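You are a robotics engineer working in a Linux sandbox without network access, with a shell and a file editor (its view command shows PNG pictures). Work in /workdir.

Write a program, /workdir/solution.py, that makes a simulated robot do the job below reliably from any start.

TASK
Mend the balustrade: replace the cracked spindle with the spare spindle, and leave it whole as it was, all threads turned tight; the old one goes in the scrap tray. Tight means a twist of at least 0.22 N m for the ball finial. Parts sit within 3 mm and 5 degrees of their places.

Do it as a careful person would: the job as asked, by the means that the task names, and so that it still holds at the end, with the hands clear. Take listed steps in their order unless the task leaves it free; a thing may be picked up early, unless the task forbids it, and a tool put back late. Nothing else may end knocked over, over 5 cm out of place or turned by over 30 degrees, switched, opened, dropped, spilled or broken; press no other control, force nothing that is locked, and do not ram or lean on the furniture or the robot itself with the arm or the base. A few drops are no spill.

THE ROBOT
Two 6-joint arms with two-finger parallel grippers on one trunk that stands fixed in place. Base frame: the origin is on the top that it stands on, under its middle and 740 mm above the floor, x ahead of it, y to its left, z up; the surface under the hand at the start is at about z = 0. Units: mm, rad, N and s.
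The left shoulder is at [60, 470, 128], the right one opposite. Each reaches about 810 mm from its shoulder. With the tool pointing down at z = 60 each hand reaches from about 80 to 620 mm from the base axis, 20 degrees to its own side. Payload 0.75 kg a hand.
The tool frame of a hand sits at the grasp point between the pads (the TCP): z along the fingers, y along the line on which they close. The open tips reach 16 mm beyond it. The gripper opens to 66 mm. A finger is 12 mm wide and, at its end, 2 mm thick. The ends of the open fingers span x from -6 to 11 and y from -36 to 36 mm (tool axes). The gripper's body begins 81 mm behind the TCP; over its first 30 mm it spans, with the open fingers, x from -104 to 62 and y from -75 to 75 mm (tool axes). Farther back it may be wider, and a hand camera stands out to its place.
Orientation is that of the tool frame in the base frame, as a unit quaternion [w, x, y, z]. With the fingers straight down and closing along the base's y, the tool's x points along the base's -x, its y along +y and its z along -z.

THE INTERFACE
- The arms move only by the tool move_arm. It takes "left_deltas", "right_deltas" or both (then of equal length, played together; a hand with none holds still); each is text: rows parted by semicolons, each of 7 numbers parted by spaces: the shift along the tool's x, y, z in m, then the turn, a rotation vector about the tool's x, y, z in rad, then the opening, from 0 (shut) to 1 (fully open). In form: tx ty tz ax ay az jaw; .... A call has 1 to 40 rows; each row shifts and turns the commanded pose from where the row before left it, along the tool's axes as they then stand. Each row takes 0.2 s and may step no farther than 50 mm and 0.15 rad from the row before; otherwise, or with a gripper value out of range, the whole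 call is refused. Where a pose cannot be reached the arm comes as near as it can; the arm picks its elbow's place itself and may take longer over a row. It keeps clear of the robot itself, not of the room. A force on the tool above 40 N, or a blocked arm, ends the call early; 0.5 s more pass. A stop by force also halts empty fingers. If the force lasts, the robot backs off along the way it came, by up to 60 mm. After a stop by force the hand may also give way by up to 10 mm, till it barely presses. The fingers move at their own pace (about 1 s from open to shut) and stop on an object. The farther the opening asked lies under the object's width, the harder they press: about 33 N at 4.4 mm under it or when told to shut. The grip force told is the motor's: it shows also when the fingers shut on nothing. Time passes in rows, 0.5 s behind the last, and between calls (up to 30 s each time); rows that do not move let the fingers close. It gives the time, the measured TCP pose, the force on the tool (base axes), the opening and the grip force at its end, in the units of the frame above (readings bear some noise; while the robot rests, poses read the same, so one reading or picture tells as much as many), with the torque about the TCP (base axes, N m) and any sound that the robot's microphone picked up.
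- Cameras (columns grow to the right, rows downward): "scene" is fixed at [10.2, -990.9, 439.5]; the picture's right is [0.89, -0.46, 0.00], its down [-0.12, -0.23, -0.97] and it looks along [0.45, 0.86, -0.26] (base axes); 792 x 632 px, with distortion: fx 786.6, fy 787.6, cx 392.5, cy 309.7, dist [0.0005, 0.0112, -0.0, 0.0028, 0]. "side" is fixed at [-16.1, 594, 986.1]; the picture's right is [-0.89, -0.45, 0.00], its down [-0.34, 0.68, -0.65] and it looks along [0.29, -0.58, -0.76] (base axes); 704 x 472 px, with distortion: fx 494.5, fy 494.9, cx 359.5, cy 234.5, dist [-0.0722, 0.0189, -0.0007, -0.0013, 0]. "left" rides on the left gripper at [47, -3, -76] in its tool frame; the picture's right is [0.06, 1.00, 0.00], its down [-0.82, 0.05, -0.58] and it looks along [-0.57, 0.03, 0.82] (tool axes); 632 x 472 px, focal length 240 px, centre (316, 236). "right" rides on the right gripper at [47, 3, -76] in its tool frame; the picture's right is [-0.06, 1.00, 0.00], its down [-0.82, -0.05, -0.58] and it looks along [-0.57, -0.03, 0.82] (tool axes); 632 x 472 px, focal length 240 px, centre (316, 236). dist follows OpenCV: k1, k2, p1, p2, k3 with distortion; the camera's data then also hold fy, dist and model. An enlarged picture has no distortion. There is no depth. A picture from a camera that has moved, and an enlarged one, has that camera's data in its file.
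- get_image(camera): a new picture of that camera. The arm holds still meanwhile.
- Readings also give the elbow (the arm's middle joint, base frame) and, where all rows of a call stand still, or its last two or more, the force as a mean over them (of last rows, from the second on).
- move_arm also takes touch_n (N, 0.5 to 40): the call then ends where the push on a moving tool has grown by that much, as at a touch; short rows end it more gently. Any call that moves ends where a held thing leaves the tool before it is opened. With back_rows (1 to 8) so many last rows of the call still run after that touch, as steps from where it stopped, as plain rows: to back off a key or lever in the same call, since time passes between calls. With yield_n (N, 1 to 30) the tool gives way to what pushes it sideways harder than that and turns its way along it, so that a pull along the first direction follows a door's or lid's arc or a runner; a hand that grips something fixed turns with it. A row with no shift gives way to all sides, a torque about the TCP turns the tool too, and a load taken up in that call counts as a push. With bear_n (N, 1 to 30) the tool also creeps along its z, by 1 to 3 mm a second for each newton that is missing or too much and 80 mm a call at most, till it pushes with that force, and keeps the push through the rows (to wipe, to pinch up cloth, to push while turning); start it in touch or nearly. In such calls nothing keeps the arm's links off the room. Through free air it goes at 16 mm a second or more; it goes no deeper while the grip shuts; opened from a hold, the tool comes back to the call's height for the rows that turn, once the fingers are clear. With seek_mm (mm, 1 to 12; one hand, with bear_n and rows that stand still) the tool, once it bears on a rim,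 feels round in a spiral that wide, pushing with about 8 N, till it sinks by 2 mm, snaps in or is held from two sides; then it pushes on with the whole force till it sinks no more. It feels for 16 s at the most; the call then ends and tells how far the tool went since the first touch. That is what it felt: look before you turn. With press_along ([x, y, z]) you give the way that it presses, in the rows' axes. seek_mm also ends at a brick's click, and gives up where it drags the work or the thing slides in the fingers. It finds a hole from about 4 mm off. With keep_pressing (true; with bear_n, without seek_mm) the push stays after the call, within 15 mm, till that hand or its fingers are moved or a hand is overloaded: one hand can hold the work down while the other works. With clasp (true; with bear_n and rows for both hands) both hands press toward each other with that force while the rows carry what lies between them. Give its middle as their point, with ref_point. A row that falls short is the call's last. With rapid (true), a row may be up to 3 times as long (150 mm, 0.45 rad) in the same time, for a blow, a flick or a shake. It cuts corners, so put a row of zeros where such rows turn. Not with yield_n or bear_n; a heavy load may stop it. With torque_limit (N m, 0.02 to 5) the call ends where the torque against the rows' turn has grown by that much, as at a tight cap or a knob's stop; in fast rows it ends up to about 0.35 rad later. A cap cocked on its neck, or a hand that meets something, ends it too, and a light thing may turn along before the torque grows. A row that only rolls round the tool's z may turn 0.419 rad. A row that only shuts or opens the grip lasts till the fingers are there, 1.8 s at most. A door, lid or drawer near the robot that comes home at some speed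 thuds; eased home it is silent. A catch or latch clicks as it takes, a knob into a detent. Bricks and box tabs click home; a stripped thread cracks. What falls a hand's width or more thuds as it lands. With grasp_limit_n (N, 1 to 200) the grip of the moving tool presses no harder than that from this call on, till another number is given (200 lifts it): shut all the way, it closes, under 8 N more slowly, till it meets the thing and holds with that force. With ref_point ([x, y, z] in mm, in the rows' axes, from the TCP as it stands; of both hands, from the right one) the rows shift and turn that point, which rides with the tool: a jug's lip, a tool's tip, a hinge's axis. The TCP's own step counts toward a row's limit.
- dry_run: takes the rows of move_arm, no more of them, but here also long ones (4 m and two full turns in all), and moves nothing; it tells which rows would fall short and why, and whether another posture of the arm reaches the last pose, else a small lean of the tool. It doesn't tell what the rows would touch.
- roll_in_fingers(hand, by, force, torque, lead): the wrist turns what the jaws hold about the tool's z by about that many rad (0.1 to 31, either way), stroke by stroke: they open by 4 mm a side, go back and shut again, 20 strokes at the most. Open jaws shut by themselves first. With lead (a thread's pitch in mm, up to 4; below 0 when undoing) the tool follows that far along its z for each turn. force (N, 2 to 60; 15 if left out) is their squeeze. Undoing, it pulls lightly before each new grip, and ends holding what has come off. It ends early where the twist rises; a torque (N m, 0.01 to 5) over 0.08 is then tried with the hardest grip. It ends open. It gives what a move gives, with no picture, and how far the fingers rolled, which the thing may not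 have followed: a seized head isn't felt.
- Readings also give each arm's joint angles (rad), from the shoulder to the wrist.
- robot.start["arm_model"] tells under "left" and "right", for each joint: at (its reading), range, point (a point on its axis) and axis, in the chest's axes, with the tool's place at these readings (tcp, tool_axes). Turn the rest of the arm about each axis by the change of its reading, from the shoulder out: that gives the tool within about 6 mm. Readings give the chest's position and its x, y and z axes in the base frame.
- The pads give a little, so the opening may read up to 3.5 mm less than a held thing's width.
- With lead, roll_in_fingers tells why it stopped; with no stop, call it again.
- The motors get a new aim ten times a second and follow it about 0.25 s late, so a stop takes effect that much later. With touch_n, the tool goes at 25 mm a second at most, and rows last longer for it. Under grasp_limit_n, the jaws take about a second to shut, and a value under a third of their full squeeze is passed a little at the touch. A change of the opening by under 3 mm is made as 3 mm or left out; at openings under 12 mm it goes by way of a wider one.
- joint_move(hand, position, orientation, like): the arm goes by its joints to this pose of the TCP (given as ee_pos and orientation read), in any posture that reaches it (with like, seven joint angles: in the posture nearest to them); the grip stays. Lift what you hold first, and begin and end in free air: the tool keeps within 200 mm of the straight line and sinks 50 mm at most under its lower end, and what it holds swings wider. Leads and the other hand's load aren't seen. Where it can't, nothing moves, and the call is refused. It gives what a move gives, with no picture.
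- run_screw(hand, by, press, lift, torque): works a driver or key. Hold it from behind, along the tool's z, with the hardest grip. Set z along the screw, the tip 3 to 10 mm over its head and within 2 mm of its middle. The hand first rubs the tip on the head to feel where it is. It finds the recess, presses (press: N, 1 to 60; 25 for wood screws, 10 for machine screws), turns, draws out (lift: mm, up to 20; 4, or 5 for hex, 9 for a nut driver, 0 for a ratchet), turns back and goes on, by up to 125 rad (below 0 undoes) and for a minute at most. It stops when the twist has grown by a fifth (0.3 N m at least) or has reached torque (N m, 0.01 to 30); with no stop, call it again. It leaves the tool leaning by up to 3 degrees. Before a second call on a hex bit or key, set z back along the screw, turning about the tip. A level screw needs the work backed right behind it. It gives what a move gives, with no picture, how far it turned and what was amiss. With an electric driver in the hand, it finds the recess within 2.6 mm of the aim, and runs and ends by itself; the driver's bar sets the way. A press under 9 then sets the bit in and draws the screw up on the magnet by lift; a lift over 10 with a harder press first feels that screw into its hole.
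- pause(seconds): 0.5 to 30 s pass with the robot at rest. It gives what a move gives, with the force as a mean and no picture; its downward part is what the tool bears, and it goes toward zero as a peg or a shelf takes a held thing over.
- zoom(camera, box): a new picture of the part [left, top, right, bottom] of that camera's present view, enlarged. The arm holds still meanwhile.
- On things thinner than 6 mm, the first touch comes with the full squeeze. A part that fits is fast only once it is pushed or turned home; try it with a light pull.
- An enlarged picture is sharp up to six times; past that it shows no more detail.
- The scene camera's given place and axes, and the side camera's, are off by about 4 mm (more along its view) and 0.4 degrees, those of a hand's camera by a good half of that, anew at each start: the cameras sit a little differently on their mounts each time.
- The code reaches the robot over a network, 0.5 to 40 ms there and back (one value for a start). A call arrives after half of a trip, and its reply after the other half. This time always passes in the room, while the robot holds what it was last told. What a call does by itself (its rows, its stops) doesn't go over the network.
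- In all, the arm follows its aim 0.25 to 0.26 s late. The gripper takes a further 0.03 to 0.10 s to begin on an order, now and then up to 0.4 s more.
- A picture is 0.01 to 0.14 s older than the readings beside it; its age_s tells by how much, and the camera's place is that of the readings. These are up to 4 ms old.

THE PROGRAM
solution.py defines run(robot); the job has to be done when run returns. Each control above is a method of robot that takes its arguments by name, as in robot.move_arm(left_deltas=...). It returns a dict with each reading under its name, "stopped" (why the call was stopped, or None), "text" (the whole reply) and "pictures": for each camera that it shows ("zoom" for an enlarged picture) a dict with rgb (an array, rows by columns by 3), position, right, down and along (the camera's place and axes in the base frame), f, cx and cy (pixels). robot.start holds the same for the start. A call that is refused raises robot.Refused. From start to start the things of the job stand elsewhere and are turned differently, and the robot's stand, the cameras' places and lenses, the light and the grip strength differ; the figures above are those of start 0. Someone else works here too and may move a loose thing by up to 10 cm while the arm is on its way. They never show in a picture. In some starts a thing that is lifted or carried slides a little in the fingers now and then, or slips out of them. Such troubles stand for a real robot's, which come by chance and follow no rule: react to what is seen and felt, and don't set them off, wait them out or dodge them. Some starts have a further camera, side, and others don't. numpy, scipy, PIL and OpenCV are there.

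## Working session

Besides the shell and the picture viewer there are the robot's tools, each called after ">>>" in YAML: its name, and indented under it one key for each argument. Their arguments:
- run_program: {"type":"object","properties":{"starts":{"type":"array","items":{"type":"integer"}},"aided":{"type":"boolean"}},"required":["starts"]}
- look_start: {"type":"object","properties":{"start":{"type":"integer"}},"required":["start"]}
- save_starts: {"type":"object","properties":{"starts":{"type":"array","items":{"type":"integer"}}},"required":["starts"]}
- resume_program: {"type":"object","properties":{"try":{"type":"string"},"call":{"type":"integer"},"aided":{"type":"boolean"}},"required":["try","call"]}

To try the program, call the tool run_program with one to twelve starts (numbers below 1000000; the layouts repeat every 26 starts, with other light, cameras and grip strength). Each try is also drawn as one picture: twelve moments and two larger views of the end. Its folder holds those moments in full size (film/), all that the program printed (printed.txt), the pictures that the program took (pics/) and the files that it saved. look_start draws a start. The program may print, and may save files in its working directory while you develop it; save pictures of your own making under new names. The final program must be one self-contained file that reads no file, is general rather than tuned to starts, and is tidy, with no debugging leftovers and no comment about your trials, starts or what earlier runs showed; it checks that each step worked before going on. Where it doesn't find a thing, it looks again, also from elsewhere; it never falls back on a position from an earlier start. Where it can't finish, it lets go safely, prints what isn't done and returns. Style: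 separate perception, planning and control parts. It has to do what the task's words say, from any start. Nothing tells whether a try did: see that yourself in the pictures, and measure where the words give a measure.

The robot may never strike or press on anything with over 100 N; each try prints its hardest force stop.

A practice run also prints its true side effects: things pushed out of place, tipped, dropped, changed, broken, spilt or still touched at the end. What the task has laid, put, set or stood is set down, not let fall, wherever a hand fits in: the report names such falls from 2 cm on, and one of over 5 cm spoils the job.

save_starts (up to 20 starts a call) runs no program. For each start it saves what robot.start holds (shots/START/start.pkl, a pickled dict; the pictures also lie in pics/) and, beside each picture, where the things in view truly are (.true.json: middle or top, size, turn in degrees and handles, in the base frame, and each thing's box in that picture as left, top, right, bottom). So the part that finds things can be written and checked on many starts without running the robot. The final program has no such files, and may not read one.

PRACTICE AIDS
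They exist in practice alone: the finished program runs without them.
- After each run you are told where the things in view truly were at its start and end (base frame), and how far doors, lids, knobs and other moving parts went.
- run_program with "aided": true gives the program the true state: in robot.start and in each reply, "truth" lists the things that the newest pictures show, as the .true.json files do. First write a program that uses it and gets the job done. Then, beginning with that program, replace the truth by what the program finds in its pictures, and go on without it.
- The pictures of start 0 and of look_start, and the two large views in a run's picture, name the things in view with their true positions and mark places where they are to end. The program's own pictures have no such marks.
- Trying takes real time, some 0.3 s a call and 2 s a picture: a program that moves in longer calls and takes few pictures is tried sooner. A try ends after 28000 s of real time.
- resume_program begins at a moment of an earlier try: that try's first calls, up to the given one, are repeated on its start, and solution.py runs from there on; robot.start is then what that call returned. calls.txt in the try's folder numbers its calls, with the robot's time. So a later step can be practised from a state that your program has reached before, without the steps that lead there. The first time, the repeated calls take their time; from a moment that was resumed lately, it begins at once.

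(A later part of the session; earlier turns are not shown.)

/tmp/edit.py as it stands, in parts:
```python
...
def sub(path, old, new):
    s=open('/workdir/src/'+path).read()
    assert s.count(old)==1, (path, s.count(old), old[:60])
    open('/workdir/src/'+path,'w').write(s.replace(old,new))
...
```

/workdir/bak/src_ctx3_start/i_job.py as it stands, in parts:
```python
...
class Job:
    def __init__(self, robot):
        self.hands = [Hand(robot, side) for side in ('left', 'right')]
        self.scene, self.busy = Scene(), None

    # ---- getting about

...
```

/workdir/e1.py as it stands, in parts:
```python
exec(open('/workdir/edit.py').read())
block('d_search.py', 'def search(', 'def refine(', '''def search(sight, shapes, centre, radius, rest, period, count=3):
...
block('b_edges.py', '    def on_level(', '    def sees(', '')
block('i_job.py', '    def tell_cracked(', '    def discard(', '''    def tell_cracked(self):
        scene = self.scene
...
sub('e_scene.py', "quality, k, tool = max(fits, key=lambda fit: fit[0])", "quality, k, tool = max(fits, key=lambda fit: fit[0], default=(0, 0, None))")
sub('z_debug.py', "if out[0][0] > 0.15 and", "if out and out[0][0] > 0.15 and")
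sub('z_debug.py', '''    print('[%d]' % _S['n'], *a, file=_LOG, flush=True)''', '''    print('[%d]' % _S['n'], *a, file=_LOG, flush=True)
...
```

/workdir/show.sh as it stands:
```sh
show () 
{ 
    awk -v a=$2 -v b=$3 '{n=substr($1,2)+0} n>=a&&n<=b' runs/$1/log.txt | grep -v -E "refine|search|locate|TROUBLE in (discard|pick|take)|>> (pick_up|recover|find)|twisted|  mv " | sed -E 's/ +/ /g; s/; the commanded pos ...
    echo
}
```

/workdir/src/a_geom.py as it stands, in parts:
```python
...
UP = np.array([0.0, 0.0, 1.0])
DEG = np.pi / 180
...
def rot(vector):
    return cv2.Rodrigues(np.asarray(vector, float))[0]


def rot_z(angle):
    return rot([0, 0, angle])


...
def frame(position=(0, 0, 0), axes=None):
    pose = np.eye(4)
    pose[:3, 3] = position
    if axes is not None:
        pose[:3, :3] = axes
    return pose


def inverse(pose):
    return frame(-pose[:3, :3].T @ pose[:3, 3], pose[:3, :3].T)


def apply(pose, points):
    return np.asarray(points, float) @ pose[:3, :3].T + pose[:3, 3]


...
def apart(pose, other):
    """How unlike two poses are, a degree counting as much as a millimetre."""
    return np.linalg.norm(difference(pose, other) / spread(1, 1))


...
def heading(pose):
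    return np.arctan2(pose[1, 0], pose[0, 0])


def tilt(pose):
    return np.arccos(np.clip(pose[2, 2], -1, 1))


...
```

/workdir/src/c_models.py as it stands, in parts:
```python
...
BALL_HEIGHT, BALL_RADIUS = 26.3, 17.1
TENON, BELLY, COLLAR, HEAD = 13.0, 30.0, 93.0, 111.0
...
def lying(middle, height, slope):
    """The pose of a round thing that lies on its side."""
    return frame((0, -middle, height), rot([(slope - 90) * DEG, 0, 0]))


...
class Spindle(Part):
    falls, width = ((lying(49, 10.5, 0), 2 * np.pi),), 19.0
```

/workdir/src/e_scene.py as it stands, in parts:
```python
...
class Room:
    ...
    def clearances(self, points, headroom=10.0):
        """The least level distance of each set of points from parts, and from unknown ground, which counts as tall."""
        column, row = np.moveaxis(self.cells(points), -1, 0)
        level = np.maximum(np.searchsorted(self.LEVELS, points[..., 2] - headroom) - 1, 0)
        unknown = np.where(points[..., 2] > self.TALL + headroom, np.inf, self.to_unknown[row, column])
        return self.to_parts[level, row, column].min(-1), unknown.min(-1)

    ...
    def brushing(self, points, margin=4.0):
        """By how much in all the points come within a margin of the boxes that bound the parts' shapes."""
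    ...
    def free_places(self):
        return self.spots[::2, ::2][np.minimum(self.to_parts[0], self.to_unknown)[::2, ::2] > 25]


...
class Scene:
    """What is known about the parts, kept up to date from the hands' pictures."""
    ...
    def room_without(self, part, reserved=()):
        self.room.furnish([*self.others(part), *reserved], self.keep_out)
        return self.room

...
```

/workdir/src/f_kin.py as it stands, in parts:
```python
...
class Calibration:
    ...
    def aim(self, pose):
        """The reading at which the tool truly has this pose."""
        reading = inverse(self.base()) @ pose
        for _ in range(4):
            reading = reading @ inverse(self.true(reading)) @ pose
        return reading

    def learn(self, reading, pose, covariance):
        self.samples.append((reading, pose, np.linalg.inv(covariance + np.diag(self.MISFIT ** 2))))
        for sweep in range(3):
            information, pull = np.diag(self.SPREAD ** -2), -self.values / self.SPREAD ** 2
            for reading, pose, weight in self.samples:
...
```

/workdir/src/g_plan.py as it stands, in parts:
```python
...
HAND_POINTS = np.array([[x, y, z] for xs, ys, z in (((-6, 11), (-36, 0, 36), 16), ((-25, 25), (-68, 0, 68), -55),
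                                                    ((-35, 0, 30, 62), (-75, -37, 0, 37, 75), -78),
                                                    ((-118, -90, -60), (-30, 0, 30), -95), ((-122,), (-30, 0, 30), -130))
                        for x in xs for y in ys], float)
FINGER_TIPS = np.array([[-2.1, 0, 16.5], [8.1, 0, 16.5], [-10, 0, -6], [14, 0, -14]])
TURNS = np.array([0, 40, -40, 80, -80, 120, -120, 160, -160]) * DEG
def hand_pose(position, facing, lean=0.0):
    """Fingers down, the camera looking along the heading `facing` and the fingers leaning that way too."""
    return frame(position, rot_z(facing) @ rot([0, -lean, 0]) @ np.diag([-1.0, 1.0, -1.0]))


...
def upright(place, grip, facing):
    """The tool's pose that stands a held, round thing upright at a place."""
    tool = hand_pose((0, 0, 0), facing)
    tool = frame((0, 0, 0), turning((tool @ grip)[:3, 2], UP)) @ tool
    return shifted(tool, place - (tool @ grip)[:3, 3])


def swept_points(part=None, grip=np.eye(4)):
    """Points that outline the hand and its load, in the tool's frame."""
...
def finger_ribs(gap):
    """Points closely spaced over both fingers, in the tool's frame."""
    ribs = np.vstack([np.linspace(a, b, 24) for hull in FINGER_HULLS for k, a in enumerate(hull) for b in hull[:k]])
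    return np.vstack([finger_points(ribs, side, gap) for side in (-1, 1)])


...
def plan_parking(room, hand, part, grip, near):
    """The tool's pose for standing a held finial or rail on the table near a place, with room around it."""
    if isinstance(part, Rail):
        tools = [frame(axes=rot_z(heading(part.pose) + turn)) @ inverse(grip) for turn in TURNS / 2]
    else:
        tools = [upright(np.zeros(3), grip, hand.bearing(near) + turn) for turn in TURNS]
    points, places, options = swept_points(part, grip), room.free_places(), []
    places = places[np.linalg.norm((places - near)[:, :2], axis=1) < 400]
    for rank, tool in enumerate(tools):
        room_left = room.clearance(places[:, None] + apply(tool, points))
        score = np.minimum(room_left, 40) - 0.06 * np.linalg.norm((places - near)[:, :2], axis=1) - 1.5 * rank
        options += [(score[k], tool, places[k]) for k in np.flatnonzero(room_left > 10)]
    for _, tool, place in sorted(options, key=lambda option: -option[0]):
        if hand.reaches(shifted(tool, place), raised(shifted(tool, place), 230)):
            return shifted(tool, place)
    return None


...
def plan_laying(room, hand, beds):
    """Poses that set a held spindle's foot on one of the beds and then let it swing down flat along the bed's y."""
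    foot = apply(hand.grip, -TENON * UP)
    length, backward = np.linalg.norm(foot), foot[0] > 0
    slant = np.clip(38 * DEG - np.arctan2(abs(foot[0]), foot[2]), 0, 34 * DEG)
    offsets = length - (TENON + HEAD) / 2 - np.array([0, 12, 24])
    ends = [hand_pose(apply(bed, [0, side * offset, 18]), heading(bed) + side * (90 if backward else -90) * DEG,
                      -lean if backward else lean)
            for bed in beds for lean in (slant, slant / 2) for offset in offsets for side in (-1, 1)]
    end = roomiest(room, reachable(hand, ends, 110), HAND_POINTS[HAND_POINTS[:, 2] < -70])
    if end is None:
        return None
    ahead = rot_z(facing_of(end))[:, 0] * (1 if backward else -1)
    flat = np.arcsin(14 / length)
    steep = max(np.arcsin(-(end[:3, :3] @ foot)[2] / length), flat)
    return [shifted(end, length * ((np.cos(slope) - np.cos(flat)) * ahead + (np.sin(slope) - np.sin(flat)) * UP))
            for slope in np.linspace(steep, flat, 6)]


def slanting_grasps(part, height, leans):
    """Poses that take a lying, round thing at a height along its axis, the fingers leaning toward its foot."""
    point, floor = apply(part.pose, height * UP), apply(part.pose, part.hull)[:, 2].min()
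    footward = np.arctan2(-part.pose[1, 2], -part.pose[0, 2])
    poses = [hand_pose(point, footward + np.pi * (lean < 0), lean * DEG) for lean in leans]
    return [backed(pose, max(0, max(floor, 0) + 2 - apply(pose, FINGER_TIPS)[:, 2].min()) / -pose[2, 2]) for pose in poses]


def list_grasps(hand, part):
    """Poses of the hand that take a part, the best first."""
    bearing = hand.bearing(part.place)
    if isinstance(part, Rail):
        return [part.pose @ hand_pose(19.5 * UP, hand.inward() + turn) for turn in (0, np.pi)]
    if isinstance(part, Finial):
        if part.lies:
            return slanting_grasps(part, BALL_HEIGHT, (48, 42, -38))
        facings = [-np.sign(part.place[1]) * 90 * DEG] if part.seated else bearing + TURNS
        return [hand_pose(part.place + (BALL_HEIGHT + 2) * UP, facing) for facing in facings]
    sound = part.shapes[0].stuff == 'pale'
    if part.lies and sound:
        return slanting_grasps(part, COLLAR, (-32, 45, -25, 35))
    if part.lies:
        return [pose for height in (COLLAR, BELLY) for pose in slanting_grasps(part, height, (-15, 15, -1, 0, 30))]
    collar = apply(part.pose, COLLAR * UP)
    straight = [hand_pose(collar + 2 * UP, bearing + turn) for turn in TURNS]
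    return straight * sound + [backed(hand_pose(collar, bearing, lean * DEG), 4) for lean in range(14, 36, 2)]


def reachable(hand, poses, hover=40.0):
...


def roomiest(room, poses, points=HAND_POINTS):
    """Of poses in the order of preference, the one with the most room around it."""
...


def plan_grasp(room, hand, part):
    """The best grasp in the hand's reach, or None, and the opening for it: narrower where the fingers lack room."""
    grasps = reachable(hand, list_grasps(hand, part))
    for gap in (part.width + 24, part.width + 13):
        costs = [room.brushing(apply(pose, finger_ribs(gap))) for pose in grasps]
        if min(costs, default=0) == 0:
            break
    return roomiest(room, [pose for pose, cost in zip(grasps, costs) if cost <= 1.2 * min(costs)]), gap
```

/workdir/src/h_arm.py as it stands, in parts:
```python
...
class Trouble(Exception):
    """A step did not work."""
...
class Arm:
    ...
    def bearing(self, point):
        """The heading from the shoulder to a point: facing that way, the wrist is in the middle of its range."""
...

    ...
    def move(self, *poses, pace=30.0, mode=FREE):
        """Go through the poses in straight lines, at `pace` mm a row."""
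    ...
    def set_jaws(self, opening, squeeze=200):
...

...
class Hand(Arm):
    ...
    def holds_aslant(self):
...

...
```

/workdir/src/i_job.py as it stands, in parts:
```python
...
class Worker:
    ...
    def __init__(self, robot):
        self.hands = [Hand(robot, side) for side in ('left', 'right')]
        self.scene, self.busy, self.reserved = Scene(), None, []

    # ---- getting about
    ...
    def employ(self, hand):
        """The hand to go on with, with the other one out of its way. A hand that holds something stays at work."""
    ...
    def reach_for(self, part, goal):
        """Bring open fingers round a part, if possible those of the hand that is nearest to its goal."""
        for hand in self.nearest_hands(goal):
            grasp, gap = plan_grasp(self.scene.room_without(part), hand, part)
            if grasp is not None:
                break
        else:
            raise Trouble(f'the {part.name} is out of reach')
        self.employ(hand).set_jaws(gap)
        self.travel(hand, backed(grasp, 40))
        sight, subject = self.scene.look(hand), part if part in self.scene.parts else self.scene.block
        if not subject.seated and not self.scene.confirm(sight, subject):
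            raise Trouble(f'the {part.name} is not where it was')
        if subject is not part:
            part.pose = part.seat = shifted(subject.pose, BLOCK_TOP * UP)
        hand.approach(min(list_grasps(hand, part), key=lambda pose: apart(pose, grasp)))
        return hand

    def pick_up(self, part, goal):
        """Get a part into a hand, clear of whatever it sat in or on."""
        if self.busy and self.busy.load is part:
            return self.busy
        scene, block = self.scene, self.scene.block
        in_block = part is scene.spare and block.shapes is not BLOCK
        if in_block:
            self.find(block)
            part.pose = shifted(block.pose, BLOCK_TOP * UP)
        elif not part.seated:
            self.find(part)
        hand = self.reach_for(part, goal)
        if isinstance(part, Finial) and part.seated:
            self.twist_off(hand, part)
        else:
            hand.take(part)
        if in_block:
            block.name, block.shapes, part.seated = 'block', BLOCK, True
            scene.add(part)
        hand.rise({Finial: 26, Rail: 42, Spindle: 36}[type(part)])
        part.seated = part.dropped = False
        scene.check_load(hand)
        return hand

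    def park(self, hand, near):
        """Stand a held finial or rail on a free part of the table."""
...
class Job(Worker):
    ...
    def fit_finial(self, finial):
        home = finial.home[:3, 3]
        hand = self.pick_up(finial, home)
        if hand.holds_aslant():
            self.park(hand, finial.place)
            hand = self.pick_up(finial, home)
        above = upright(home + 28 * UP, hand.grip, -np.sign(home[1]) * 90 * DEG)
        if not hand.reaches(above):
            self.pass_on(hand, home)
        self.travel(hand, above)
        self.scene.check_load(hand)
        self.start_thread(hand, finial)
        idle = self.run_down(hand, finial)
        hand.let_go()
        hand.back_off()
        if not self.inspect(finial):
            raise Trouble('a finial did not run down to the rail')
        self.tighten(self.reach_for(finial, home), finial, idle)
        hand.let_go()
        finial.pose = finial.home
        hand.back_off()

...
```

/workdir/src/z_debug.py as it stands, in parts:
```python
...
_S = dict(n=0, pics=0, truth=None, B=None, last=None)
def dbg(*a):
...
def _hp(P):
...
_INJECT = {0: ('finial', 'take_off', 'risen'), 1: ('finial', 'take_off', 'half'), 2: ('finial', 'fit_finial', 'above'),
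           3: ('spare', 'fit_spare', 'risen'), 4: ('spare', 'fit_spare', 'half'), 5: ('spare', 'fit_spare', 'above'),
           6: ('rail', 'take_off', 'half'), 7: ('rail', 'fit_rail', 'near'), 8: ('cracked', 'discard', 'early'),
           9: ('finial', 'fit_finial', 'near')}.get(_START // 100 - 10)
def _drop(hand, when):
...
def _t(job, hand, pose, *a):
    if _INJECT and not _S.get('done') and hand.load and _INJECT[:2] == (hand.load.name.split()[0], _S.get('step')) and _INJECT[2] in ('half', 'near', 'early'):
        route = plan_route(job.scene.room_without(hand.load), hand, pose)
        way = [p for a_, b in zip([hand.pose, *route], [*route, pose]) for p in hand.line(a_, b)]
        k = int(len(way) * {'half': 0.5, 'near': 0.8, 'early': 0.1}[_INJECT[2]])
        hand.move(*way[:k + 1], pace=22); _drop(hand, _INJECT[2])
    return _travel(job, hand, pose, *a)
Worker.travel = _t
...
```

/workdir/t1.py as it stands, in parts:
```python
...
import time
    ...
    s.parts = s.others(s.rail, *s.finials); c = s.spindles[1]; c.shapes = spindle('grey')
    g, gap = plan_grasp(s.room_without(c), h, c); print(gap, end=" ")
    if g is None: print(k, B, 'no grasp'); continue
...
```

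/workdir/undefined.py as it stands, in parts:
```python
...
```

```bash
cd /workdir && . ./show.sh; n=$(grep INJECT runs/017_start1145/log.txt | sed -E 's/\[([0-9]+)\].*/\1/'); show 017_start1145 $n $((n+50)) 230; echo ------; n=$(grep INJECT runs/017_start1460/log.txt | sed -E 's/\[([0-9]+)\].*/\1/'); show 017_start1460 $n $((n+22)) 230
```

```text
[129] INJECT drop ('finial', 'take_off', 'half') [-74.3 202.8 192.8] face -7.2 tilt 0.7
[131] TROUBLE in park the finial slipped out of the fingers
[133] >> take_off finial
[133] route left [-75 204 213] [-74 203 230] -> [-73.9 202.6 230. ] face -74.5 tilt 0.0 room 1500 22
[136] spot_seated finial False [-73.8 202.4 165.1] rv[ 0.5 -0.9 -168.4] tilt 1 mid [-73.9 202.6 186.8] spindle [ 0. 87. 71.] yaw -90.0 tilt 0
[136] spot finial False [-73.8 202.4 165.1] rv[ 0.5 -0.9 -168.4] tilt 1 mid [-73.9 202.6 186.8] spindle [ 0. 87. 71.] yaw -90.0 tilt 0
[136] route left [-74 202 271] [-74 203 300] -> [-73.9 202.6 300. ] face -74.5 tilt 0.0 room 1500 83
[140] spot_seated finial False [-73.8 202.4 165.1] rv[ 0.5 -0.9 -168.4] tilt 1 mid [-73.9 202.6 186.8] spindle [ 0. 87. 71.] yaw -90.0 tilt 0
[140] spot finial False [-73.8 202.4 165.1] rv[ 0.5 -0.9 -168.4] tilt 1 mid [-73.9 202.6 186.8] spindle [ 0. 87. 71.] yaw -90.0 tilt 0
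[140] route left [-74 203 301] [-74 203 300] -> [-73.9 202.6 300. ] face 15.4 tilt 0.0 room 1500 80
[143] spot_seated finial False [-73.8 202.4 165.1] rv[ 0.5 -0.9 -168.4] tilt 1 mid [-73.9 202.6 186.8] spindle [ 0. 87. 71.] yaw -90.0 tilt 0
[143] spot finial False [-73.8 202.4 165.1] rv[ 0.5 -0.9 -168.4] tilt 1 mid [-73.9 202.6 186.8] spindle [ 0. 87. 71.] yaw -90.0 tilt 0
[143] route left [-74 201 299] [-74 203 300] -> [-73.9 202.6 300. ] face -164.6 tilt 0.0 room 1500 80
[146] spot_seated finial False [-73.8 202.4 165.1] rv[ 0.5 -0.9 -168.4] tilt 1 mid [-73.9 202.6 186.8] spindle [ 0. 87. 71.] yaw -90.0 tilt 0
[146] spot finial False [-73.8 202.4 165.1] rv[ 0.5 -0.9 -168.4] tilt 1 mid [-73.9 202.6 186.8] spindle [ 0. 87. 71.] yaw -90.0 tilt 0
[146] route left [-74 203 299] [-120 295 300] -> [-119.9 295.4 300. ] face -78.7 tilt 0.0 room 1500 99
[149] spot_seated finial False [-73.8 202.4 165.1] rv[ 0.5 -0.9 -168.4] tilt 1 mid [-73.9 202.6 186.8] spindle [ 0. 87. 71.] yaw -90.0 tilt 0
[149] spot finial False [-73.8 202.4 165.1] rv[ 0.5 -0.9 -168.4] tilt 1 mid [-73.9 202.6 186.8] spindle [ 0. 87. 71.] yaw -90.0 tilt 0
[149] route left [-119 296 301] [ 5 512 330] -> [ 4.8 511.7 330.1] face -1.2 tilt 0.3 room 1500 99
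[150] route right [ 9 -324 330] [-126 76 300] -> [-125.7 75.6 300. ] face 84.1 tilt 0.0 room 1500 18
[155] spot_seated finial False [-73.8 202.4 165.1] rv[ 0.5 -0.9 -168.4] tilt 1 mid [-73.9 202.6 186.8] spindle [ 0. 87. 71.] yaw -90.0 tilt 0
[155] spot finial True [-250.9 15.1 14.2] rv[-73.3 40.6 -48.2] tilt 81 mid [-232.7 26.4 17.7] ball finial [-232. 27. 17.] yaw -63.0 tilt 78
[155] >> reach_for finial
[155] route right [-125 76 301] [ 9 -326 331] -> [ 8.8 -325.6 330.7] face -0.9 tilt 0.1 room 1500 25
[158] route left [ 5 513 330] [-202 45 87] -> [-202. 45.4 46.9] face -148.3 tilt 48.0 room 7 0
[175] confirm finial True [-251.9 14.2 13.4] rv[-71.9 39.8 -48.6] tilt 79 mid [-233.8 25.4 17.4] ball finial [-232. 27. 17.] yaw -63.0 tilt 78

------
[349] INJECT drop ('spare', 'fit_spare', 'half') [ 61.8 -116.6 187. ] face 66.3 tilt 1.6
[351] TROUBLE in fit_spare the spare spindle slipped out of the fingers
[353] >> fit_spare
[353] route right [ 62 -116 212] [ 64 -114 230] -> [ 64. -114.4 230. ] face 46.8 tilt 0.0 room 1500 99
[357] spot_seated spare spindle False [ 64.8 -114.4 92.1] rv[-0.2 -0.9 29.3] tilt 1 mid [ 64. -114.4 141.1] spare spindle [ 62. -119. 84.] yaw -77.0 tilt 0
[357] spot spare spindle False [ 64.8 -114.4 92.1] rv[-0.2 -0.9 29.3] tilt 1 mid [ 64. -114.4 141.1] spare spindle [ 62. -119. 84.] yaw -77.0 tilt 0
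[357] route right [ 64 -115 228] [ 64 -114 300] -> [ 64. -114.4 300. ] face 46.8 tilt 0.0 room 1500 99
[360] spot_seated spare spindle False [ 64.8 -114.4 92.1] rv[-0.2 -0.9 29.3] tilt 1 mid [ 64. -114.4 141.1] spare spindle [ 62. -119. 84.] yaw -77.0 tilt 0
[360] spot spare spindle False [ 64.8 -114.4 92.1] rv[-0.2 -0.9 29.3] tilt 1 mid [ 64. -114.4 141.1] spare spindle [ 62. -119. 84.] yaw -77.0 tilt 0
[360] route right [ 64 -116 302] [ 64 -114 300] -> [ 64. -114.4 300. ] face 136.8 tilt 0.0 room 1500 99
[363] spot_seated spare spindle False [ 64.8 -114.4 92.1] rv[-0.2 -0.9 29.3] tilt 1 mid [ 64. -114.4 141.1] spare spindle [ 62. -119. 84.] yaw -77.0 tilt 0
[363] spot spare spindle False [ 64.8 -114.4 92.1] rv[-0.2 -0.9 29.3] tilt 1 mid [ 64. -114.4 141.1] spare spindle [ 62. -119. 84.] yaw -77.0 tilt 0
[363] route right [ 66 -113 301] [ 64 -114 300] -> [ 64. -114.4 300. ] face -43.2 tilt 0.0 room 1500 99
[368] spot_seated spare spindle False [ 64.8 -114.4 92.1] rv[-0.2 -0.9 29.3] tilt 1 mid [ 64. -114.4 141.1] spare spindle [ 62. -119. 84.] yaw -77.0 tilt 0
[368] spot spare spindle False [ 64.8 -114.4 92.1] rv[-0.2 -0.9 29.3] tilt 1 mid [ 64. -114.4 141.1] spare spindle [ 62. -119. 84.] yaw -77.0 tilt 0
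[368] route right [ 64 -115 301] [ 12 -152 300] -> [ 12.4 -151.7 300. ] face 48.7 tilt 0.0 room 1500 99
[371] spot_seated spare spindle False [ 64.8 -114.4 92.1] rv[-0.2 -0.9 29.3] tilt 1 mid [ 64. -114.4 141.1] spare spindle [ 62. -119. 84.] yaw -77.0 tilt 0
[371] spot spare spindle False [ 64.8 -114.4 92.1] rv[-0.2 -0.9 29.3] tilt 1 mid [ 64. -114.4 141.1] spare spindle [ 62. -119. 84.] yaw -77.0 tilt 0
[371] route right [ 14 -153 301] [ 159 -174 300] -> [ 158.7 -174. 300. ] face 32.7 tilt 0.0 room 1500 99
```

```bash
cd /workdir && ls runs | wc -l; grep -l "left the\|leaves the\|slipped" runs/0{0,1}*/log.txt 2>/dev/null | tr '\n' ' '; echo; grep -h -i -E "CALL.*(left the|slip|no longer|lost)" runs/0{0,1}*/log.txt | cut -c1-330 | head -12; for f in runs/0*/log.txt; do grep -m3 -E "TROUBLE in (park|lay|find|pick_up|offer|fit_rail|fit_spare|fit_finial|start_thread) .*slipped" $f | sed "s|^|$f |" | cut -c6-120; done
```

```text
65
runs/011_start16/log.txt runs/013_start39/log.txt runs/014_start29/log.txt runs/014_start51/log.txt runs/016_start27/log.txt runs/016_start49/log.txt runs/017_start1040/log.txt runs/017_start1145/log.txt runs/017_start1355/log.txt runs/017_start1460/log.txt 
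[259]   CALL move_arm {'grasp_limit_n': 200} | heard: thud stopped in row 6 (right hand): the held thing left the tool; the commanded pose is now the measured one | F [-1.2, 1.3, 0.8] M [-0.01, -0.02, -0.01] gap 0.0 26.1
[473]   CALL move_arm {'grasp_limit_n': 200} | stops so far: 5, the hardest at 56 N stopped in row 2 (right hand): the held thing left the tool; the commanded pose is now the measured one | F [-0.1, 0.3, -1.0] M [0.01, 0.01, 0.02] gap 0.0 24.0
[393]   CALL move_arm {'grasp_limit_n': 200} | heard: thud stopped in row 7 (right hand): the held thing left the tool; the commanded pose is now the measured one | F [-1.2, -0.6, -1.8] M [0.01, 0.03, 0.01] gap 0.0 20.5
[417]   CALL move_arm {'grasp_limit_n': 200} | stopped in row 2 (right hand): the held thing left the tool; the commanded pose is now the measured one | F [-0.5, 0.4, -1.4] M [0.03, 0.01, -0.04] gap 0.0 7.2
[301]   CALL move_arm {'grasp_limit_n': 200} | heard: thud stopped in row 6 (left hand): the held thing left the tool; the commanded pose is now the measured one | F [0.3, 0.3, -1.8] M [0.02, 0.03, 0.05] gap 0.0 21.0
[266]   CALL move_arm {'grasp_limit_n': 200} | stopped in row 6 (right hand): the held thing left the tool; the commanded pose is now the measured one | F [0.9, 1.4, 0.9] M [-0.05, 0.01, 0.06] gap 0.0 12.8
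[336]   CALL move_arm {'grasp_limit_n': 200} | heard: thud stopped in row 17 (left hand): the held thing left the tool; the commanded pose is now the measured one | F [1.1, -1.0, 1.8] M [-0.03, -0.04, -0.04] gap 0.0 25.9
011_start16/log.txt [259] TROUBLE in park the rail slipped out of the fingers
013_start39/log.txt [473] TROUBLE in pick_up the rail slipped out of the fingers
013_start39/log.txt [473] TROUBLE in fit_rail the rail slipped out of the fingers
014_start29/log.txt [393] TROUBLE in fit_rail the rail slipped out of the fingers
014_start29/log.txt [417] TROUBLE in pick_up the rail slipped out of the fingers
014_start29/log.txt [417] TROUBLE in fit_rail the rail slipped out of the fingers
014_start51/log.txt [348] TROUBLE in lay the cracked spindle slipped out of the fingers
016_start27/log.txt [301] TROUBLE in find the cracked spindle slipped out of the fingers
016_start49/log.txt [266] TROUBLE in park the rail slipped out of the fingers
016_start49/log.txt [336] TROUBLE in find the cracked spindle slipped out of the fingers
017_start1040/log.txt [133] TROUBLE in pick_up the finial slipped out of the fingers
017_start1145/log.txt [131] TROUBLE in park the finial slipped out of the fingers
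017_start1355/log.txt [346] TROUBLE in pick_up the spare spindle slipped out of the fingers
017_start1355/log.txt [346] TROUBLE in fit_spare the spare spindle slipped out of the fingers
017_start1460/log.txt [351] TROUBLE in fit_spare the spare spindle slipped out of the fingers
```

View /workdir/runs/017_start1145/end.jpg

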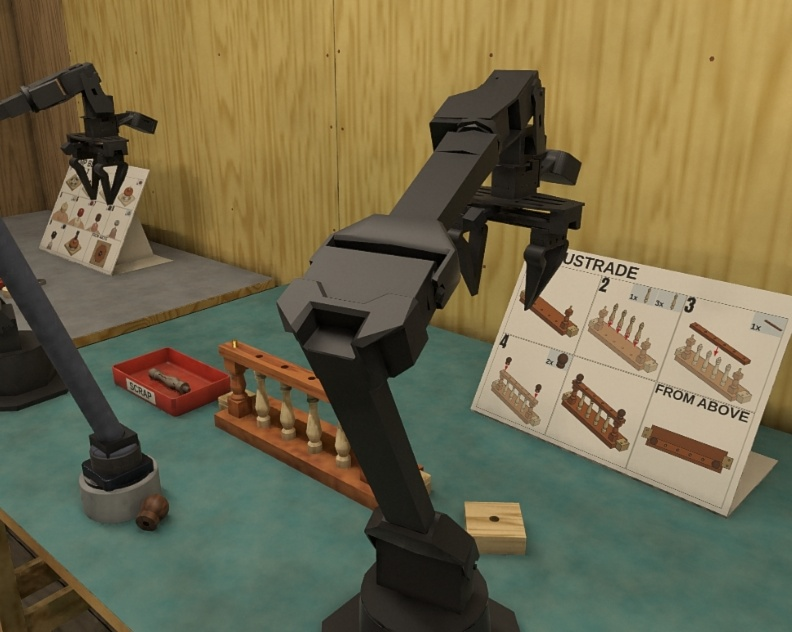

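```bash
cd /workdir && cat > /tmp/e2.py <<'EOF'
exec(open('/workdir/edit.py').read())
sub('g_plan.py', '''FINGER_TIPS = ''', '''BODY_POINTS = HAND_POINTS[HAND_POINTS[:, 2] < -70]
FINGER_TIPS = ''')
sub('g_plan.py', 'HAND_POINTS[HAND_POINTS[:, 2] < -70])\n    if end', 'BODY_POINTS)\n    if end')
s = open('/workdir/src/g_plan.py').read()
s = s[:s.index('def plan_grasp(')] + '''def plan_grasp(room, hand, part, failed):
    """The best grasp in the hand's reach, or None, and the opening for it: narrower where the fingers lack room."""
    body = np.vstack([BODY_POINTS, BODY_POINTS - 20 * UP, BODY_POINTS - 40 * UP])
    grasps = [pose for pose in reachable(hand, list_grasps(hand, part)) if room.clearances(apply(pose, body), 4)[0] > 4]
    grasps = [pose for pose in grasps if all(apart(pose, other) > 12 for other in failed)] or grasps
    for gap in (part.width + 24, part.width + 13):
        costs = [room.brushing(apply(pose, finger_ribs(gap))) for pose in grasps]
        if min(costs, default=0) == 0:
            break
    return roomiest(room, [pose for pose, cost in zip(grasps, costs) if cost <= 1.2 * min(costs)]), gap
'''
open('/workdir/src/g_plan.py', 'w').write(s)
sub('g_plan.py', '''            return slanting_grasps(part, BALL_HEIGHT, (48, 42, -38))
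''', '''            *slanting, straight = slanting_grasps(part, BALL_HEIGHT, (48, 42, -38, 0))
            return slanting + [straight @ frame(axes=rot_z(turn * DEG)) for turn in (0, 180, 35, -35, 145, -145)]
''')
sub('g_plan.py', '''    """The tool's pose for standing a held finial or rail on the table near a place, with room around it."""
    if isinstance(part, Rail):
        tools = [frame(axes=rot_z(heading(part.pose) + turn)) @ inverse(grip) for turn in TURNS / 2]
    else:
        tools = [upright(np.zeros(3), grip, hand.bearing(near) + turn) for turn in TURNS]
    points, places, options = swept_points(part, grip), room.free_places(), []
''', '''    """The tool's pose for setting a held finial or rail on the table near a place, with room around it.

    A finial that cannot be stood up from this grip is laid where there is room for a slanting one."""
    points, places, options = swept_points(part, grip), room.free_places(), []
    if isinstance(part, Rail):
        tools = [frame(axes=rot_z(heading(part.pose) + turn)) @ inverse(grip) for turn in TURNS / 2]
    elif tilt(grip) > 125 * DEG:
        tools = [upright(np.zeros(3), grip, hand.bearing(near) + turn) for turn in TURNS]
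    else:
        tools = [hand_pose((BALL_RADIUS + 1.5) * UP, hand.bearing(near) + turn) for turn in TURNS[3:5]]
        points = np.vstack([points @ rot([0, lean * DEG, 0]) for lean in (-48, 0, 48)])
''')
sub('c_models.py', '''    falls, width = ((lying(49, 10.5, 0), 2 * np.pi),), 19.0
''', '''    falls, width = ((lying(49, 10.5, 0), 2 * np.pi), (frame(TENON * UP), 0.0)), 19.0
''')
sub('i_job.py', '''        self.scene, self.busy, self.reserved = Scene(), None, []
''', '''        self.scene, self.busy = Scene(), None
        self.reserved, self.failed_grasps = [], []
''')
sub('i_job.py', 'plan_grasp(self.scene.room_without(part), hand, part)', 'plan_grasp(self.scene.room_without(part), hand, part, self.failed_grasps)')
sub('i_job.py', '''        self.employ(hand).set_jaws(gap)
''', '''        self.failed_grasps += [] if part.seated else [grasp]
        self.employ(hand).set_jaws(gap)
''')
sub('i_job.py', '''        part.seated = part.dropped = False
''', '''        part.seated, part.dropped, self.failed_grasps = False, False, []
''')
sub('i_job.py', '''        hand = self.pick_up(finial, home)
        if hand.holds_aslant():
            self.park(hand, finial.place)
            hand = self.pick_up(finial, home)
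''', '''        for _ in range(4):
            hand = self.pick_up(finial, home)
            if not hand.holds_aslant():
                break
            self.park(hand, finial.place)
        else:
            raise Trouble('a finial could not be stood up')
''')
sub('z_debug.py', '''        hand.move(*way[:k + 1], pace=22); _drop(hand, _INJECT[2])
''', '''        hand.move(*way[:k + 1], pace=22); _S['done'] = True; dbg('INJECT drop', _INJECT, _hp(hand.pose))
        hand.opening = hand.load.width + 14; hand.move(*way[k + 1:k + 6], pace=22); hand.set_jaws(0)
''')
EOF
python3 /tmp/e2.py && ./build.sh && python3 undefined.py && sed -i 's/plan_grasp(s.room_without(c), h, c)/plan_grasp(s.room_without(c), h, c, [])/' t1.py && python3 t1.py | cut -c1-75 | sed -n '1,26p' | awk '{printf "%s | ", $0} NR%2==0{print ""}' | tr -s ' '
```

```text
2134 solution.py
undefined {}
unused []
long [824, 903, 1059, 1216, 1377]
43.0 0 [ 285. -100.] [ -0.6 -27.4 118.6] face -69 tilt 26 [-60 -27 155] [-6 | 43.0 1 [ 235. -100.] [ -0.4 -27.6 118.7] face -74 tilt 22 [ 51 -5 155] [ 4 | 
43.0 2 [ 285. -100.] [ -0.6 -27.4 118.6] face -69 tilt 26 [-60 -27 155] [-6 | 43.0 3 [285. 0.] [ -0.4 -28.1 118.9] face -66 tilt 14 [ 0 -28 175] [-60 | 
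43.0 4 [285. -50.] [ -0.4 -28.1 118.9] face -68 tilt 14 [-60 -28 155] [-60 | 43.0 5 [ 235. -100.] [ -0.4 -27.6 118.7] face -74 tilt 22 [ 51 -5 155] [ 4 | 
43.0 6 [235. -50.] [ -0.3 -28.1 118.9] face -72 tilt 14 [ 0 -28 175] [ 55 | 43.0 7 [ 285. -100.] [ -0.6 -27.4 118.6] face -69 tilt 26 [-60 -27 155] [-6 | 
43.0 8 [ 235. -100.] [ -0.4 -27.6 118.7] face -74 tilt 22 [ 51 -5 155] [ 4 | 43.0 9 [285. -50.] [ -0.4 -28.1 118.9] face -68 tilt 14 [-60 -28 155] [-60 | 
43.0 10 [285. -50.] [ -0.4 -28.1 118.9] face -68 tilt 14 [-60 -28 155] [-60 | 43.0 11 [285. -50.] [ -0.4 -28.1 118.9] face -68 tilt 14 [-60 -28 155] [-60 | 
43.0 12 [285. -50.] [ -0.4 -28.1 118.9] face -68 tilt 14 [-60 -28 155] [-60 | 43.0 13 [ 135. -100.] [ -0.1 -27.9 118.8] face -83 tilt 16 [ 57 -16 155] [ | 
43.0 14 [285. -50.] [ -0.4 -28.1 118.9] face -68 tilt 14 [-60 -28 155] [-60 | 43.0 15 [ 235. -100.] [ -0.4 -27.6 118.7] face -74 tilt 22 [ 51 -5 155] [ | 
43.0 16 [ 135. -100.] [ -0.1 -27.9 118.8] face -83 tilt 16 [ 57 -16 155] [ | 43.0 17 [285. -50.] [ -0.4 -28.1 118.9] face -68 tilt 14 [-60 -28 155] [-60 | 
43.0 18 [285. -50.] [ -0.4 -28.1 118.9] face -68 tilt 14 [-60 -28 155] [-60 | 43.0 19 [285. -50.] [ -0.4 -28.1 118.9] face -68 tilt 14 [-60 -28 155] [-60 | 
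43.0 20 [285. -50.] [ -0.4 -28.1 118.9] face -68 tilt 14 [-60 -28 155] [-60 | 43.0 21 [ 235. -100.] [ -0.4 -27.6 118.7] face -74 tilt 22 [ 51 -5 155] [ | 
43.0 22 [285. 0.] [ -0.4 -28.1 118.9] face -66 tilt 14 [ 0 -28 175] [-60 | 43.0 23 [285. -50.] [ -0.4 -28.1 118.9] face -68 tilt 14 [-60 -28 155] [-60 | 
43.0 24 [235. 0.] [ -0.3 -28.1 118.9] face -71 tilt 14 [ 0 -28 275] [ 0 | 43.0 25 [ 135. -100.] [ -0.1 -27.9 118.8] face -83 tilt 16 [ 57 -16 155] [ | 
```

>>> run_program:
  starts: [1040,1460,1417,1616,1715,1806]
  aided: true

```text
start 1040: the program ran to its end; ended at 1374 s after 800 calls; force stops 0; side effects: none; picture: runs/018_start1040/film.png
truly, at the start (base frame, mm): spindle middle [285.0, -13.0, 71.0], turned -90.0 degrees; spindle middle [285.0, -71.0, 71.0], turned -90.0 degrees; spare spindle middle [375.0, -353.0, 75.0], turned -71.0 degrees; spindle middle [285.0, -187.0, 71.0], turned -90.0 degrees; top rail middle [285.0, -100.0, 130.0], turned -90.0 degrees; ball finial middle [285.0, 45.0, 159.0], turned -90.0 degrees; ball finial middle [285.0, -245.0, 159.0], turned -90.0 degrees; cracked spindle middle [285.0, -129.0, 71.0], turned -90.0 degrees; gallery scrap top [285.0, 245.0, 4.0], turned -90.0 degrees; drilled block middle [375.0, -353.0, 13.0], turned -71.0 degrees; scrap tray middle [285.0, 245.0, 18.0], turned -90.0 degrees; leaflet middle [616.0, -407.0, 133.0], turned -102.0 degrees
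truly, at the end (base frame, mm): spindle middle [285.0, -13.0, 71.0], turned -90.0 degrees; spindle middle [285.0, -71.0, 71.0], turned -90.0 degrees; spare spindle middle [285.0, -129.0, 71.0], turned -2.0 degrees; spindle middle [285.0, -187.0, 71.0], turned -90.0 degrees; top rail middle [285.0, -99.0, 130.0], turned -90.0 degrees; ball finial middle [285.0, 45.0, 159.0], turned 16.0 degrees; ball finial middle [285.0, -245.0, 159.0], turned 81.0 degrees; cracked spindle middle [284.0, 254.0, 14.0], turned -3.0 degrees; gallery scrap top [285.0, 247.0, 4.0], turned -90.0 degrees; drilled block middle [375.0, -353.0, 13.0], turned -71.0 degrees; scrap tray middle [285.0, 247.0, 18.0], turned -90.0 degrees; leaflet middle [616.0, -407.0, 133.0], turned -102.0 degrees

start 1460: the program ran to its end; ended at 1240 s after 685 calls; force stops 0; side effects: none; picture: runs/018_start1460/film.png
truly, at the start (base frame, mm): spindle middle [285.0, 37.0, 71.0], turned -90.0 degrees; spindle middle [285.0, -21.0, 71.0], turned -90.0 degrees; spare spindle middle [374.0, -324.0, 75.0], turned -103.0 degrees; spindle middle [285.0, -137.0, 71.0], turned -90.0 degrees; top rail middle [285.0, -50.0, 130.0], turned -90.0 degrees; ball finial middle [285.0, 95.0, 159.0], turned -90.0 degrees; ball finial middle [285.0, -195.0, 159.0], turned -90.0 degrees; cracked spindle middle [285.0, -79.0, 71.0], turned -90.0 degrees; gallery scrap top [285.0, 295.0, 4.0], turned -90.0 degrees; drilled block middle [374.0, -324.0, 13.0], turned -103.0 degrees; scrap tray middle [285.0, 295.0, 18.0], turned -90.0 degrees
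truly, at the end (base frame, mm): spindle middle [285.0, 37.0, 71.0], turned -90.0 degrees; spindle middle [285.0, -21.0, 71.0], turned -90.0 degrees; spare spindle middle [285.0, -79.0, 71.0], turned 5.0 degrees; spindle middle [285.0, -137.0, 71.0], turned -90.0 degrees; top rail middle [284.0, -50.0, 130.0], turned -90.0 degrees; ball finial middle [285.0, 95.0, 160.0], turned 91.0 degrees; ball finial middle [285.0, -195.0, 160.0], turned 137.0 degrees; cracked spindle middle [284.0, 302.0, 14.0], turned -3.0 degrees; gallery scrap top [285.0, 295.0, 4.0], turned -90.0 degrees; scrap tray middle [285.0, 295.0, 18.0], turned -90.0 degrees; drilled block middle [374.0, -324.0, 13.0], turned -103.0 degrees

start 1417: the program ran to its end; ended at 1281 s after 697 calls; force stops 0; side effects: none; picture: runs/018_start1417/film.png
truly, at the start (base frame, mm): spindle middle [135.0, -13.0, 71.0], turned -90.0 degrees; spindle middle [135.0, -71.0, 71.0], turned -90.0 degrees; spare spindle middle [9.0, -256.0, 75.0], turned -102.0 degrees; spindle middle [135.0, -187.0, 71.0], turned -90.0 degrees; top rail middle [135.0, -100.0, 130.0], turned -90.0 degrees; ball finial middle [135.0, 45.0, 159.0], turned -90.0 degrees; ball finial middle [135.0, -245.0, 159.0], turned -90.0 degrees; cracked spindle middle [135.0, -129.0, 71.0], turned -90.0 degrees; gallery scrap top [135.0, 245.0, 4.0], turned -90.0 degrees; leaflet middle [392.0, -386.0, 133.0], turned -106.0 degrees; scrap tray middle [135.0, 245.0, 18.0], turned -90.0 degrees; drilled block middle [9.0, -256.0, 13.0], turned -102.0 degrees
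truly, at the end (base frame, mm): spindle middle [135.0, -13.0, 71.0], turned -90.0 degrees; spindle middle [135.0, -71.0, 71.0], turned -90.0 degrees; spare spindle middle [135.0, -129.0, 71.0], turned -172.0 degrees; spindle middle [135.0, -187.0, 71.0], turned -90.0 degrees; top rail middle [135.0, -100.0, 130.0], turned -90.0 degrees; ball finial middle [135.0, 45.0, 160.0], turned 86.0 degrees; ball finial middle [135.0, -245.0, 160.0], turned 121.0 degrees; cracked spindle middle [134.0, 263.0, 14.0], turned 177.0 degrees; gallery scrap top [135.0, 245.0, 4.0], turned -90.0 degrees; leaflet middle [392.0, -386.0, 133.0], turned -106.0 degrees; scrap tray middle [135.0, 245.0, 18.0], turned -90.0 degrees; drilled block middle [9.0, -256.0, 13.0], turned -102.0 degrees

start 1616: the program ran to its end; ended at 698 s after 404 calls; force stops 0; side effects: none; picture: runs/018_start1616/film.png
truly, at the start (base frame, mm): spindle middle [285.0, 37.0, 71.0], turned -90.0 degrees; spindle middle [285.0, -21.0, 71.0], turned -90.0 degrees; spare spindle middle [374.0, -324.0, 75.0], turned -103.0 degrees; spindle middle [285.0, -137.0, 71.0], turned -90.0 degrees; top rail middle [285.0, -50.0, 130.0], turned -90.0 degrees; ball finial middle [285.0, 95.0, 159.0], turned -90.0 degrees; ball finial middle [285.0, -195.0, 159.0], turned -90.0 degrees; cracked spindle middle [285.0, -79.0, 71.0], turned -90.0 degrees; gallery scrap top [285.0, 295.0, 4.0], turned -90.0 degrees; drilled block middle [374.0, -324.0, 13.0], turned -103.0 degrees; scrap tray middle [285.0, 295.0, 18.0], turned -90.0 degrees
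truly, at the end (base frame, mm): spindle middle [285.0, 37.0, 71.0], turned -90.0 degrees; spindle middle [285.0, -21.0, 71.0], turned -90.0 degrees; spare spindle middle [285.0, -79.0, 71.0], turned -39.0 degrees; spindle middle [285.0, -137.0, 71.0], turned -90.0 degrees; top rail middle [209.0, -59.0, 8.0], turned -90.0 degrees; ball finial middle [437.0, 132.0, 22.0], turned -14.0 degrees; ball finial middle [446.0, -199.0, 22.0], turned -8.0 degrees; cracked spindle middle [283.0, 300.0, 14.0], turned -3.0 degrees; gallery scrap top [285.0, 295.0, 4.0], turned -90.0 degrees; scrap tray middle [285.0, 295.0, 18.0], turned -90.0 degrees; drilled block middle [374.0, -324.0, 13.0], turned -103.0 degrees
Not done: lift off the rail, as the rail is out of reach.
Not done: put the rail back, as the rail is out of reach.
Not done: the later steps, so the balustrade is not mended.

start 1715: the program ran to its end; ended at 1376 s after 742 calls; force stops 0; side effects: none; picture: runs/018_start1715/film.png
truly, at the start (base frame, mm): spindle middle [135.0, -13.0, 71.0], turned -90.0 degrees; spindle middle [135.0, -71.0, 71.0], turned -90.0 degrees; spare spindle middle [209.0, -430.0, 75.0], turned -103.0 degrees; spindle middle [135.0, -187.0, 71.0], turned -90.0 degrees; top rail middle [135.0, -100.0, 130.0], turned -90.0 degrees; ball finial middle [135.0, 45.0, 159.0], turned -90.0 degrees; ball finial middle [135.0, -245.0, 159.0], turned -90.0 degrees; cracked spindle middle [135.0, -129.0, 71.0], turned -90.0 degrees; gallery scrap top [135.0, 245.0, 4.0], turned -90.0 degrees; leaflet middle [458.0, -339.0, 133.0], turned -72.0 degrees; drilled block middle [209.0, -430.0, 13.0], turned -103.0 degrees; scrap tray middle [135.0, 245.0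, 18.0], turned -90.0 degrees
truly, at the end (base frame, mm): spindle middle [135.0, -13.0, 71.0], turned -90.0 degrees; spindle middle [135.0, -71.0, 71.0], turned -90.0 degrees; spare spindle middle [135.0, -129.0, 71.0], turned -28.0 degrees; spindle middle [135.0, -187.0, 71.0], turned -90.0 degrees; top rail middle [42.0, -114.0, 16.0], turned -103.0 degrees; ball finial middle [135.0, 45.0, 159.0], turned 96.0 degrees; ball finial middle [135.0, -245.0, 159.0], turned 126.0 degrees; cracked spindle middle [134.0, 263.0, 14.0], turned 177.0 degrees; gallery scrap top [135.0, 245.0, 4.0], turned -90.0 degrees; drilled block middle [210.0, -430.0, 13.0], turned -103.0 degrees; leaflet middle [458.0, -339.0, 133.0], turned -72.0 degrees; scrap tray middle [135.0, 245.0, 18.0], turned -90.0 degrees
Not done: put the rail back, as the fingers did not close on the rail.

start 1806: the program ran to its end; ended at 4622 s after 2371 calls; force stops 0; side effects: gallery cracked on the floor; gallery cracked was dropped, not set down; picture: runs/018_start1806/film.png
truly, at the start (base frame, mm): spindle middle [285.0, 37.0, 71.0], turned -90.0 degrees; spindle middle [285.0, -21.0, 71.0], turned -90.0 degrees; spare spindle middle [278.0, -359.0, 75.0], turned -57.0 degrees; spindle middle [285.0, -137.0, 71.0], turned -90.0 degrees; top rail middle [285.0, -50.0, 130.0], turned -90.0 degrees; ball finial middle [285.0, 95.0, 159.0], turned -90.0 degrees; ball finial middle [285.0, -195.0, 159.0], turned -90.0 degrees; cracked spindle middle [285.0, -79.0, 71.0], turned -90.0 degrees; gallery scrap top [285.0, 295.0, 4.0], turned -90.0 degrees; drilled block middle [278.0, -359.0, 13.0], turned -57.0 degrees; scrap tray middle [285.0, 295.0, 18.0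], turned -90.0 degrees
truly, at the end (base frame, mm): spindle middle [286.0, 37.0, 71.0], turned -90.0 degrees; spindle middle [285.0, -21.0, 71.0], turned -90.0 degrees; spare spindle middle [285.0, -79.0, 71.0], turned 6.0 degrees; spindle middle [286.0, -138.0, 71.0], turned -75.0 degrees; top rail middle [286.0, 7.0, 130.0], turned -90.0 degrees; ball finial middle [285.0, 95.0, 159.0], turned -68.0 degrees; ball finial middle [285.0, -195.0, 159.0], turned 129.0 degrees; cracked spindle middle [-198.0, -294.0, -730.0], turned 76.0 degrees; gallery scrap top [285.0, 295.0, 4.0], turned -90.0 degrees; drilled block middle [278.0, -359.0, 13.0], turned -57.0 degrees; scrap tray middle [285.0, 295.0, 18.0], turned -90.0 degrees
Not done: put the cracked spindle in the tray, as the cracked spindle was not found.
Not done: put the rail back, as the rail did not go home.
```

```bash
cd /workdir && . ./show.sh; n=$(grep -m1 ">> fit_rail" runs/018_start1806/log.txt | sed -E 's/\[([0-9]+)\].*/\1/'); show 018_start1806 $n $((n+45)) 210; grep -E "^\[($((n+3))|$((n+4))|$((n+5))|$((n+6))|$((n+7))|$((n+8))|$((n+9)))\] +(search|refine)" runs/018_start1806/log.txt | tr -s ' ' | cut -c1-200 | head; n=$(grep INJECT runs/018_start1806/log.txt | sed -E 's/\[([0-9]+)\].*/\1/'); show 018_start1806 $n $((n+8)) 200
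```

```text
[1497] spot_seated spare spindle True [ 0.3 -29.2 22.7] rv[0. 0. 0.] tilt 0 mid [ 0.3 -29.2 71.7] spare spindle [ 0. -29. 71.] yaw 6.0 tilt 0
[1497] >> fit_rail
[1497] route right [-91 -30 204] [-127 -67 230] -> [-126.9 -67.2 230. ] face -0.0 tilt 0.0 room 1500 55
[1500] spot rail True [-126.6 -69.9 0. ] rv[ 0. 0. -0.] tilt 0 mid [-126.6 -69.9 8. ] top rail [-127. -70. 8.] yaw -90.0 tilt 0
[1500] >> reach_for rail
[1501] route right [-127 -68 229] [-127 -70 60] -> [-126.6 -69.9 59.5] face 90.0 tilt 0.0 room 37 27
[1503] confirm rail True [-126.5 -68.4 0. ] rv[ 0. 0. -0.1] tilt 0 mid [-126.5 -68.4 8. ] top rail [-127. -70. 8.] yaw -90.0 tilt 0
[1509] took rail gap 31.2 grip [-1.3 0. 17.4] rv[-126.5 127.4 0. ] [1.1 1.2 1.5 0.7 0.7 0.8]
[1514] CALL move_arm {'grasp_limit_n': 200} | stopped in row 1 (right hand): the held thing left the tool | F [-0.8, -0.4, -1.0] M [0.04, 0.02, -0.01] gap 0.0 23.9
[1514] TROUBLE in fit_rail the rail slipped out of the fingers
[1516] >> fit_rail
[1516] route right [-126 -70 84] [-126 -68 230] -> [-126.5 -68.1 230. ] face -0.2 tilt 0.0 room 47 27
[1519] spot_seated rail False [-126.5 -68.1 23.7] rv[-0. 0.1 -0.2] tilt 0 mid [-126.5 -68.1 31.7] top rail [-123. -70. 8.] yaw -93.0 tilt 0
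[1519] spot rail True [-124.3 -128.7 -5.2] rv[-0.9 0. -3.2] tilt 1 mid [-124.2 -128.6 2.8] top rail [-123. -70. 8.] yaw -93.0 tilt 0
[1519] >> reach_for rail
[1520] route right [-127 -68 232] [-124 -128 54] -> [-124.2 -127.8 54.3] face 86.8 tilt 0.9 room 32 32
[1522] confirm rail True [-126.1 -127.6 0.5] rv[-0.1 -0. -3.1] tilt 0 mid [-126.1 -127.6 8.5] top rail [-123. -70. 8.] yaw -93.0 tilt 0
[1528] took rail gap 31.2 grip [-1.9 0.3 17.9] rv[-127.2 126.9 -0.7] [0.9 1.1 1.3 0.6 0.7 0.7]
[1536] load rail [-124.7 -128.3 40.6] rv[-0.2 -0.2 -3.7] corr [-0.6 -0.3 0.2] [ 0. -0.2 0.1] mid [-124.7 -128.3 48.6] top rail [-121. -71. 48.] yaw -94.0 tilt 0
[1536] route right [-125 -130 178] [ 0 -2 184] -> [ -0. -2.2 184.1] face 90.2 tilt 0.8 room 45 42
[1540] >> offer right

[1500] search wood ['0.73 [-126.9 -67.2 0. ] 0', '0.66 [-126.9 -92.3 0. ] 0', '0.64 [-126.9 -42. 0. ] 0']
[1500] refine wood [-126.6 -69.9 0.4] rv[ 0. 0. -0.] corr [ 0.4 -2.7 0.4] [ 0. 0. -0.] n 176 share 0.67 | mid [-126.6 -69.9 8.4] top rail [-127. -70. 8.] yaw -90.0 tilt 0
[1500] refine wood [-125.4 -87.8 -2. ] rv[0. 0. 0.] corr [ 1.5 4.5 -2. ] [0. 0. 0.] n 171 share 0.66 | mid [-125.4 -87.8 6. ] top rail [-127. -70. 8.] yaw -90.0 tilt 0
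[1500] refine wood [-125.4 -51. -1.9] rv[ 0. 0. -0.1] corr [ 1.6 -8.9 -1.9] [ 0. 0. -0.1] n 170 share 0.65 | mid [-125.4 -51. 6.1] top rail [-127. -70. 8.] yaw -90.0 tilt 0
[1503] refine wood [-126.5 -68.4 0.1] rv[ 0. 0. -0.1] corr [0. 1.4 0.1] [ 0. 0. -0.1] n 384 share 1.00 | mid [-126.5 -68.4 8.1] top rail [-127. -70. 8.] yaw -90.0 tilt 0
[294] INJECT drop ('cracked', 'discard', 'early') [-30.8 -29.1 174.8] face -69.2 tilt 14.5
[296] TROUBLE in find the cracked spindle slipped out of the fingers
[298] >> discard
[298] route left [-60 16 213] [-31 469 328] -> [-30.8 469. 327.7] face -0.2 tilt 0.3 room 1500 65
[300] route right [ -36 -373 330] [-60 15 230] -> [-59.9 15. 230. ] face 70.2 tilt 0.0 room 1500 94
```

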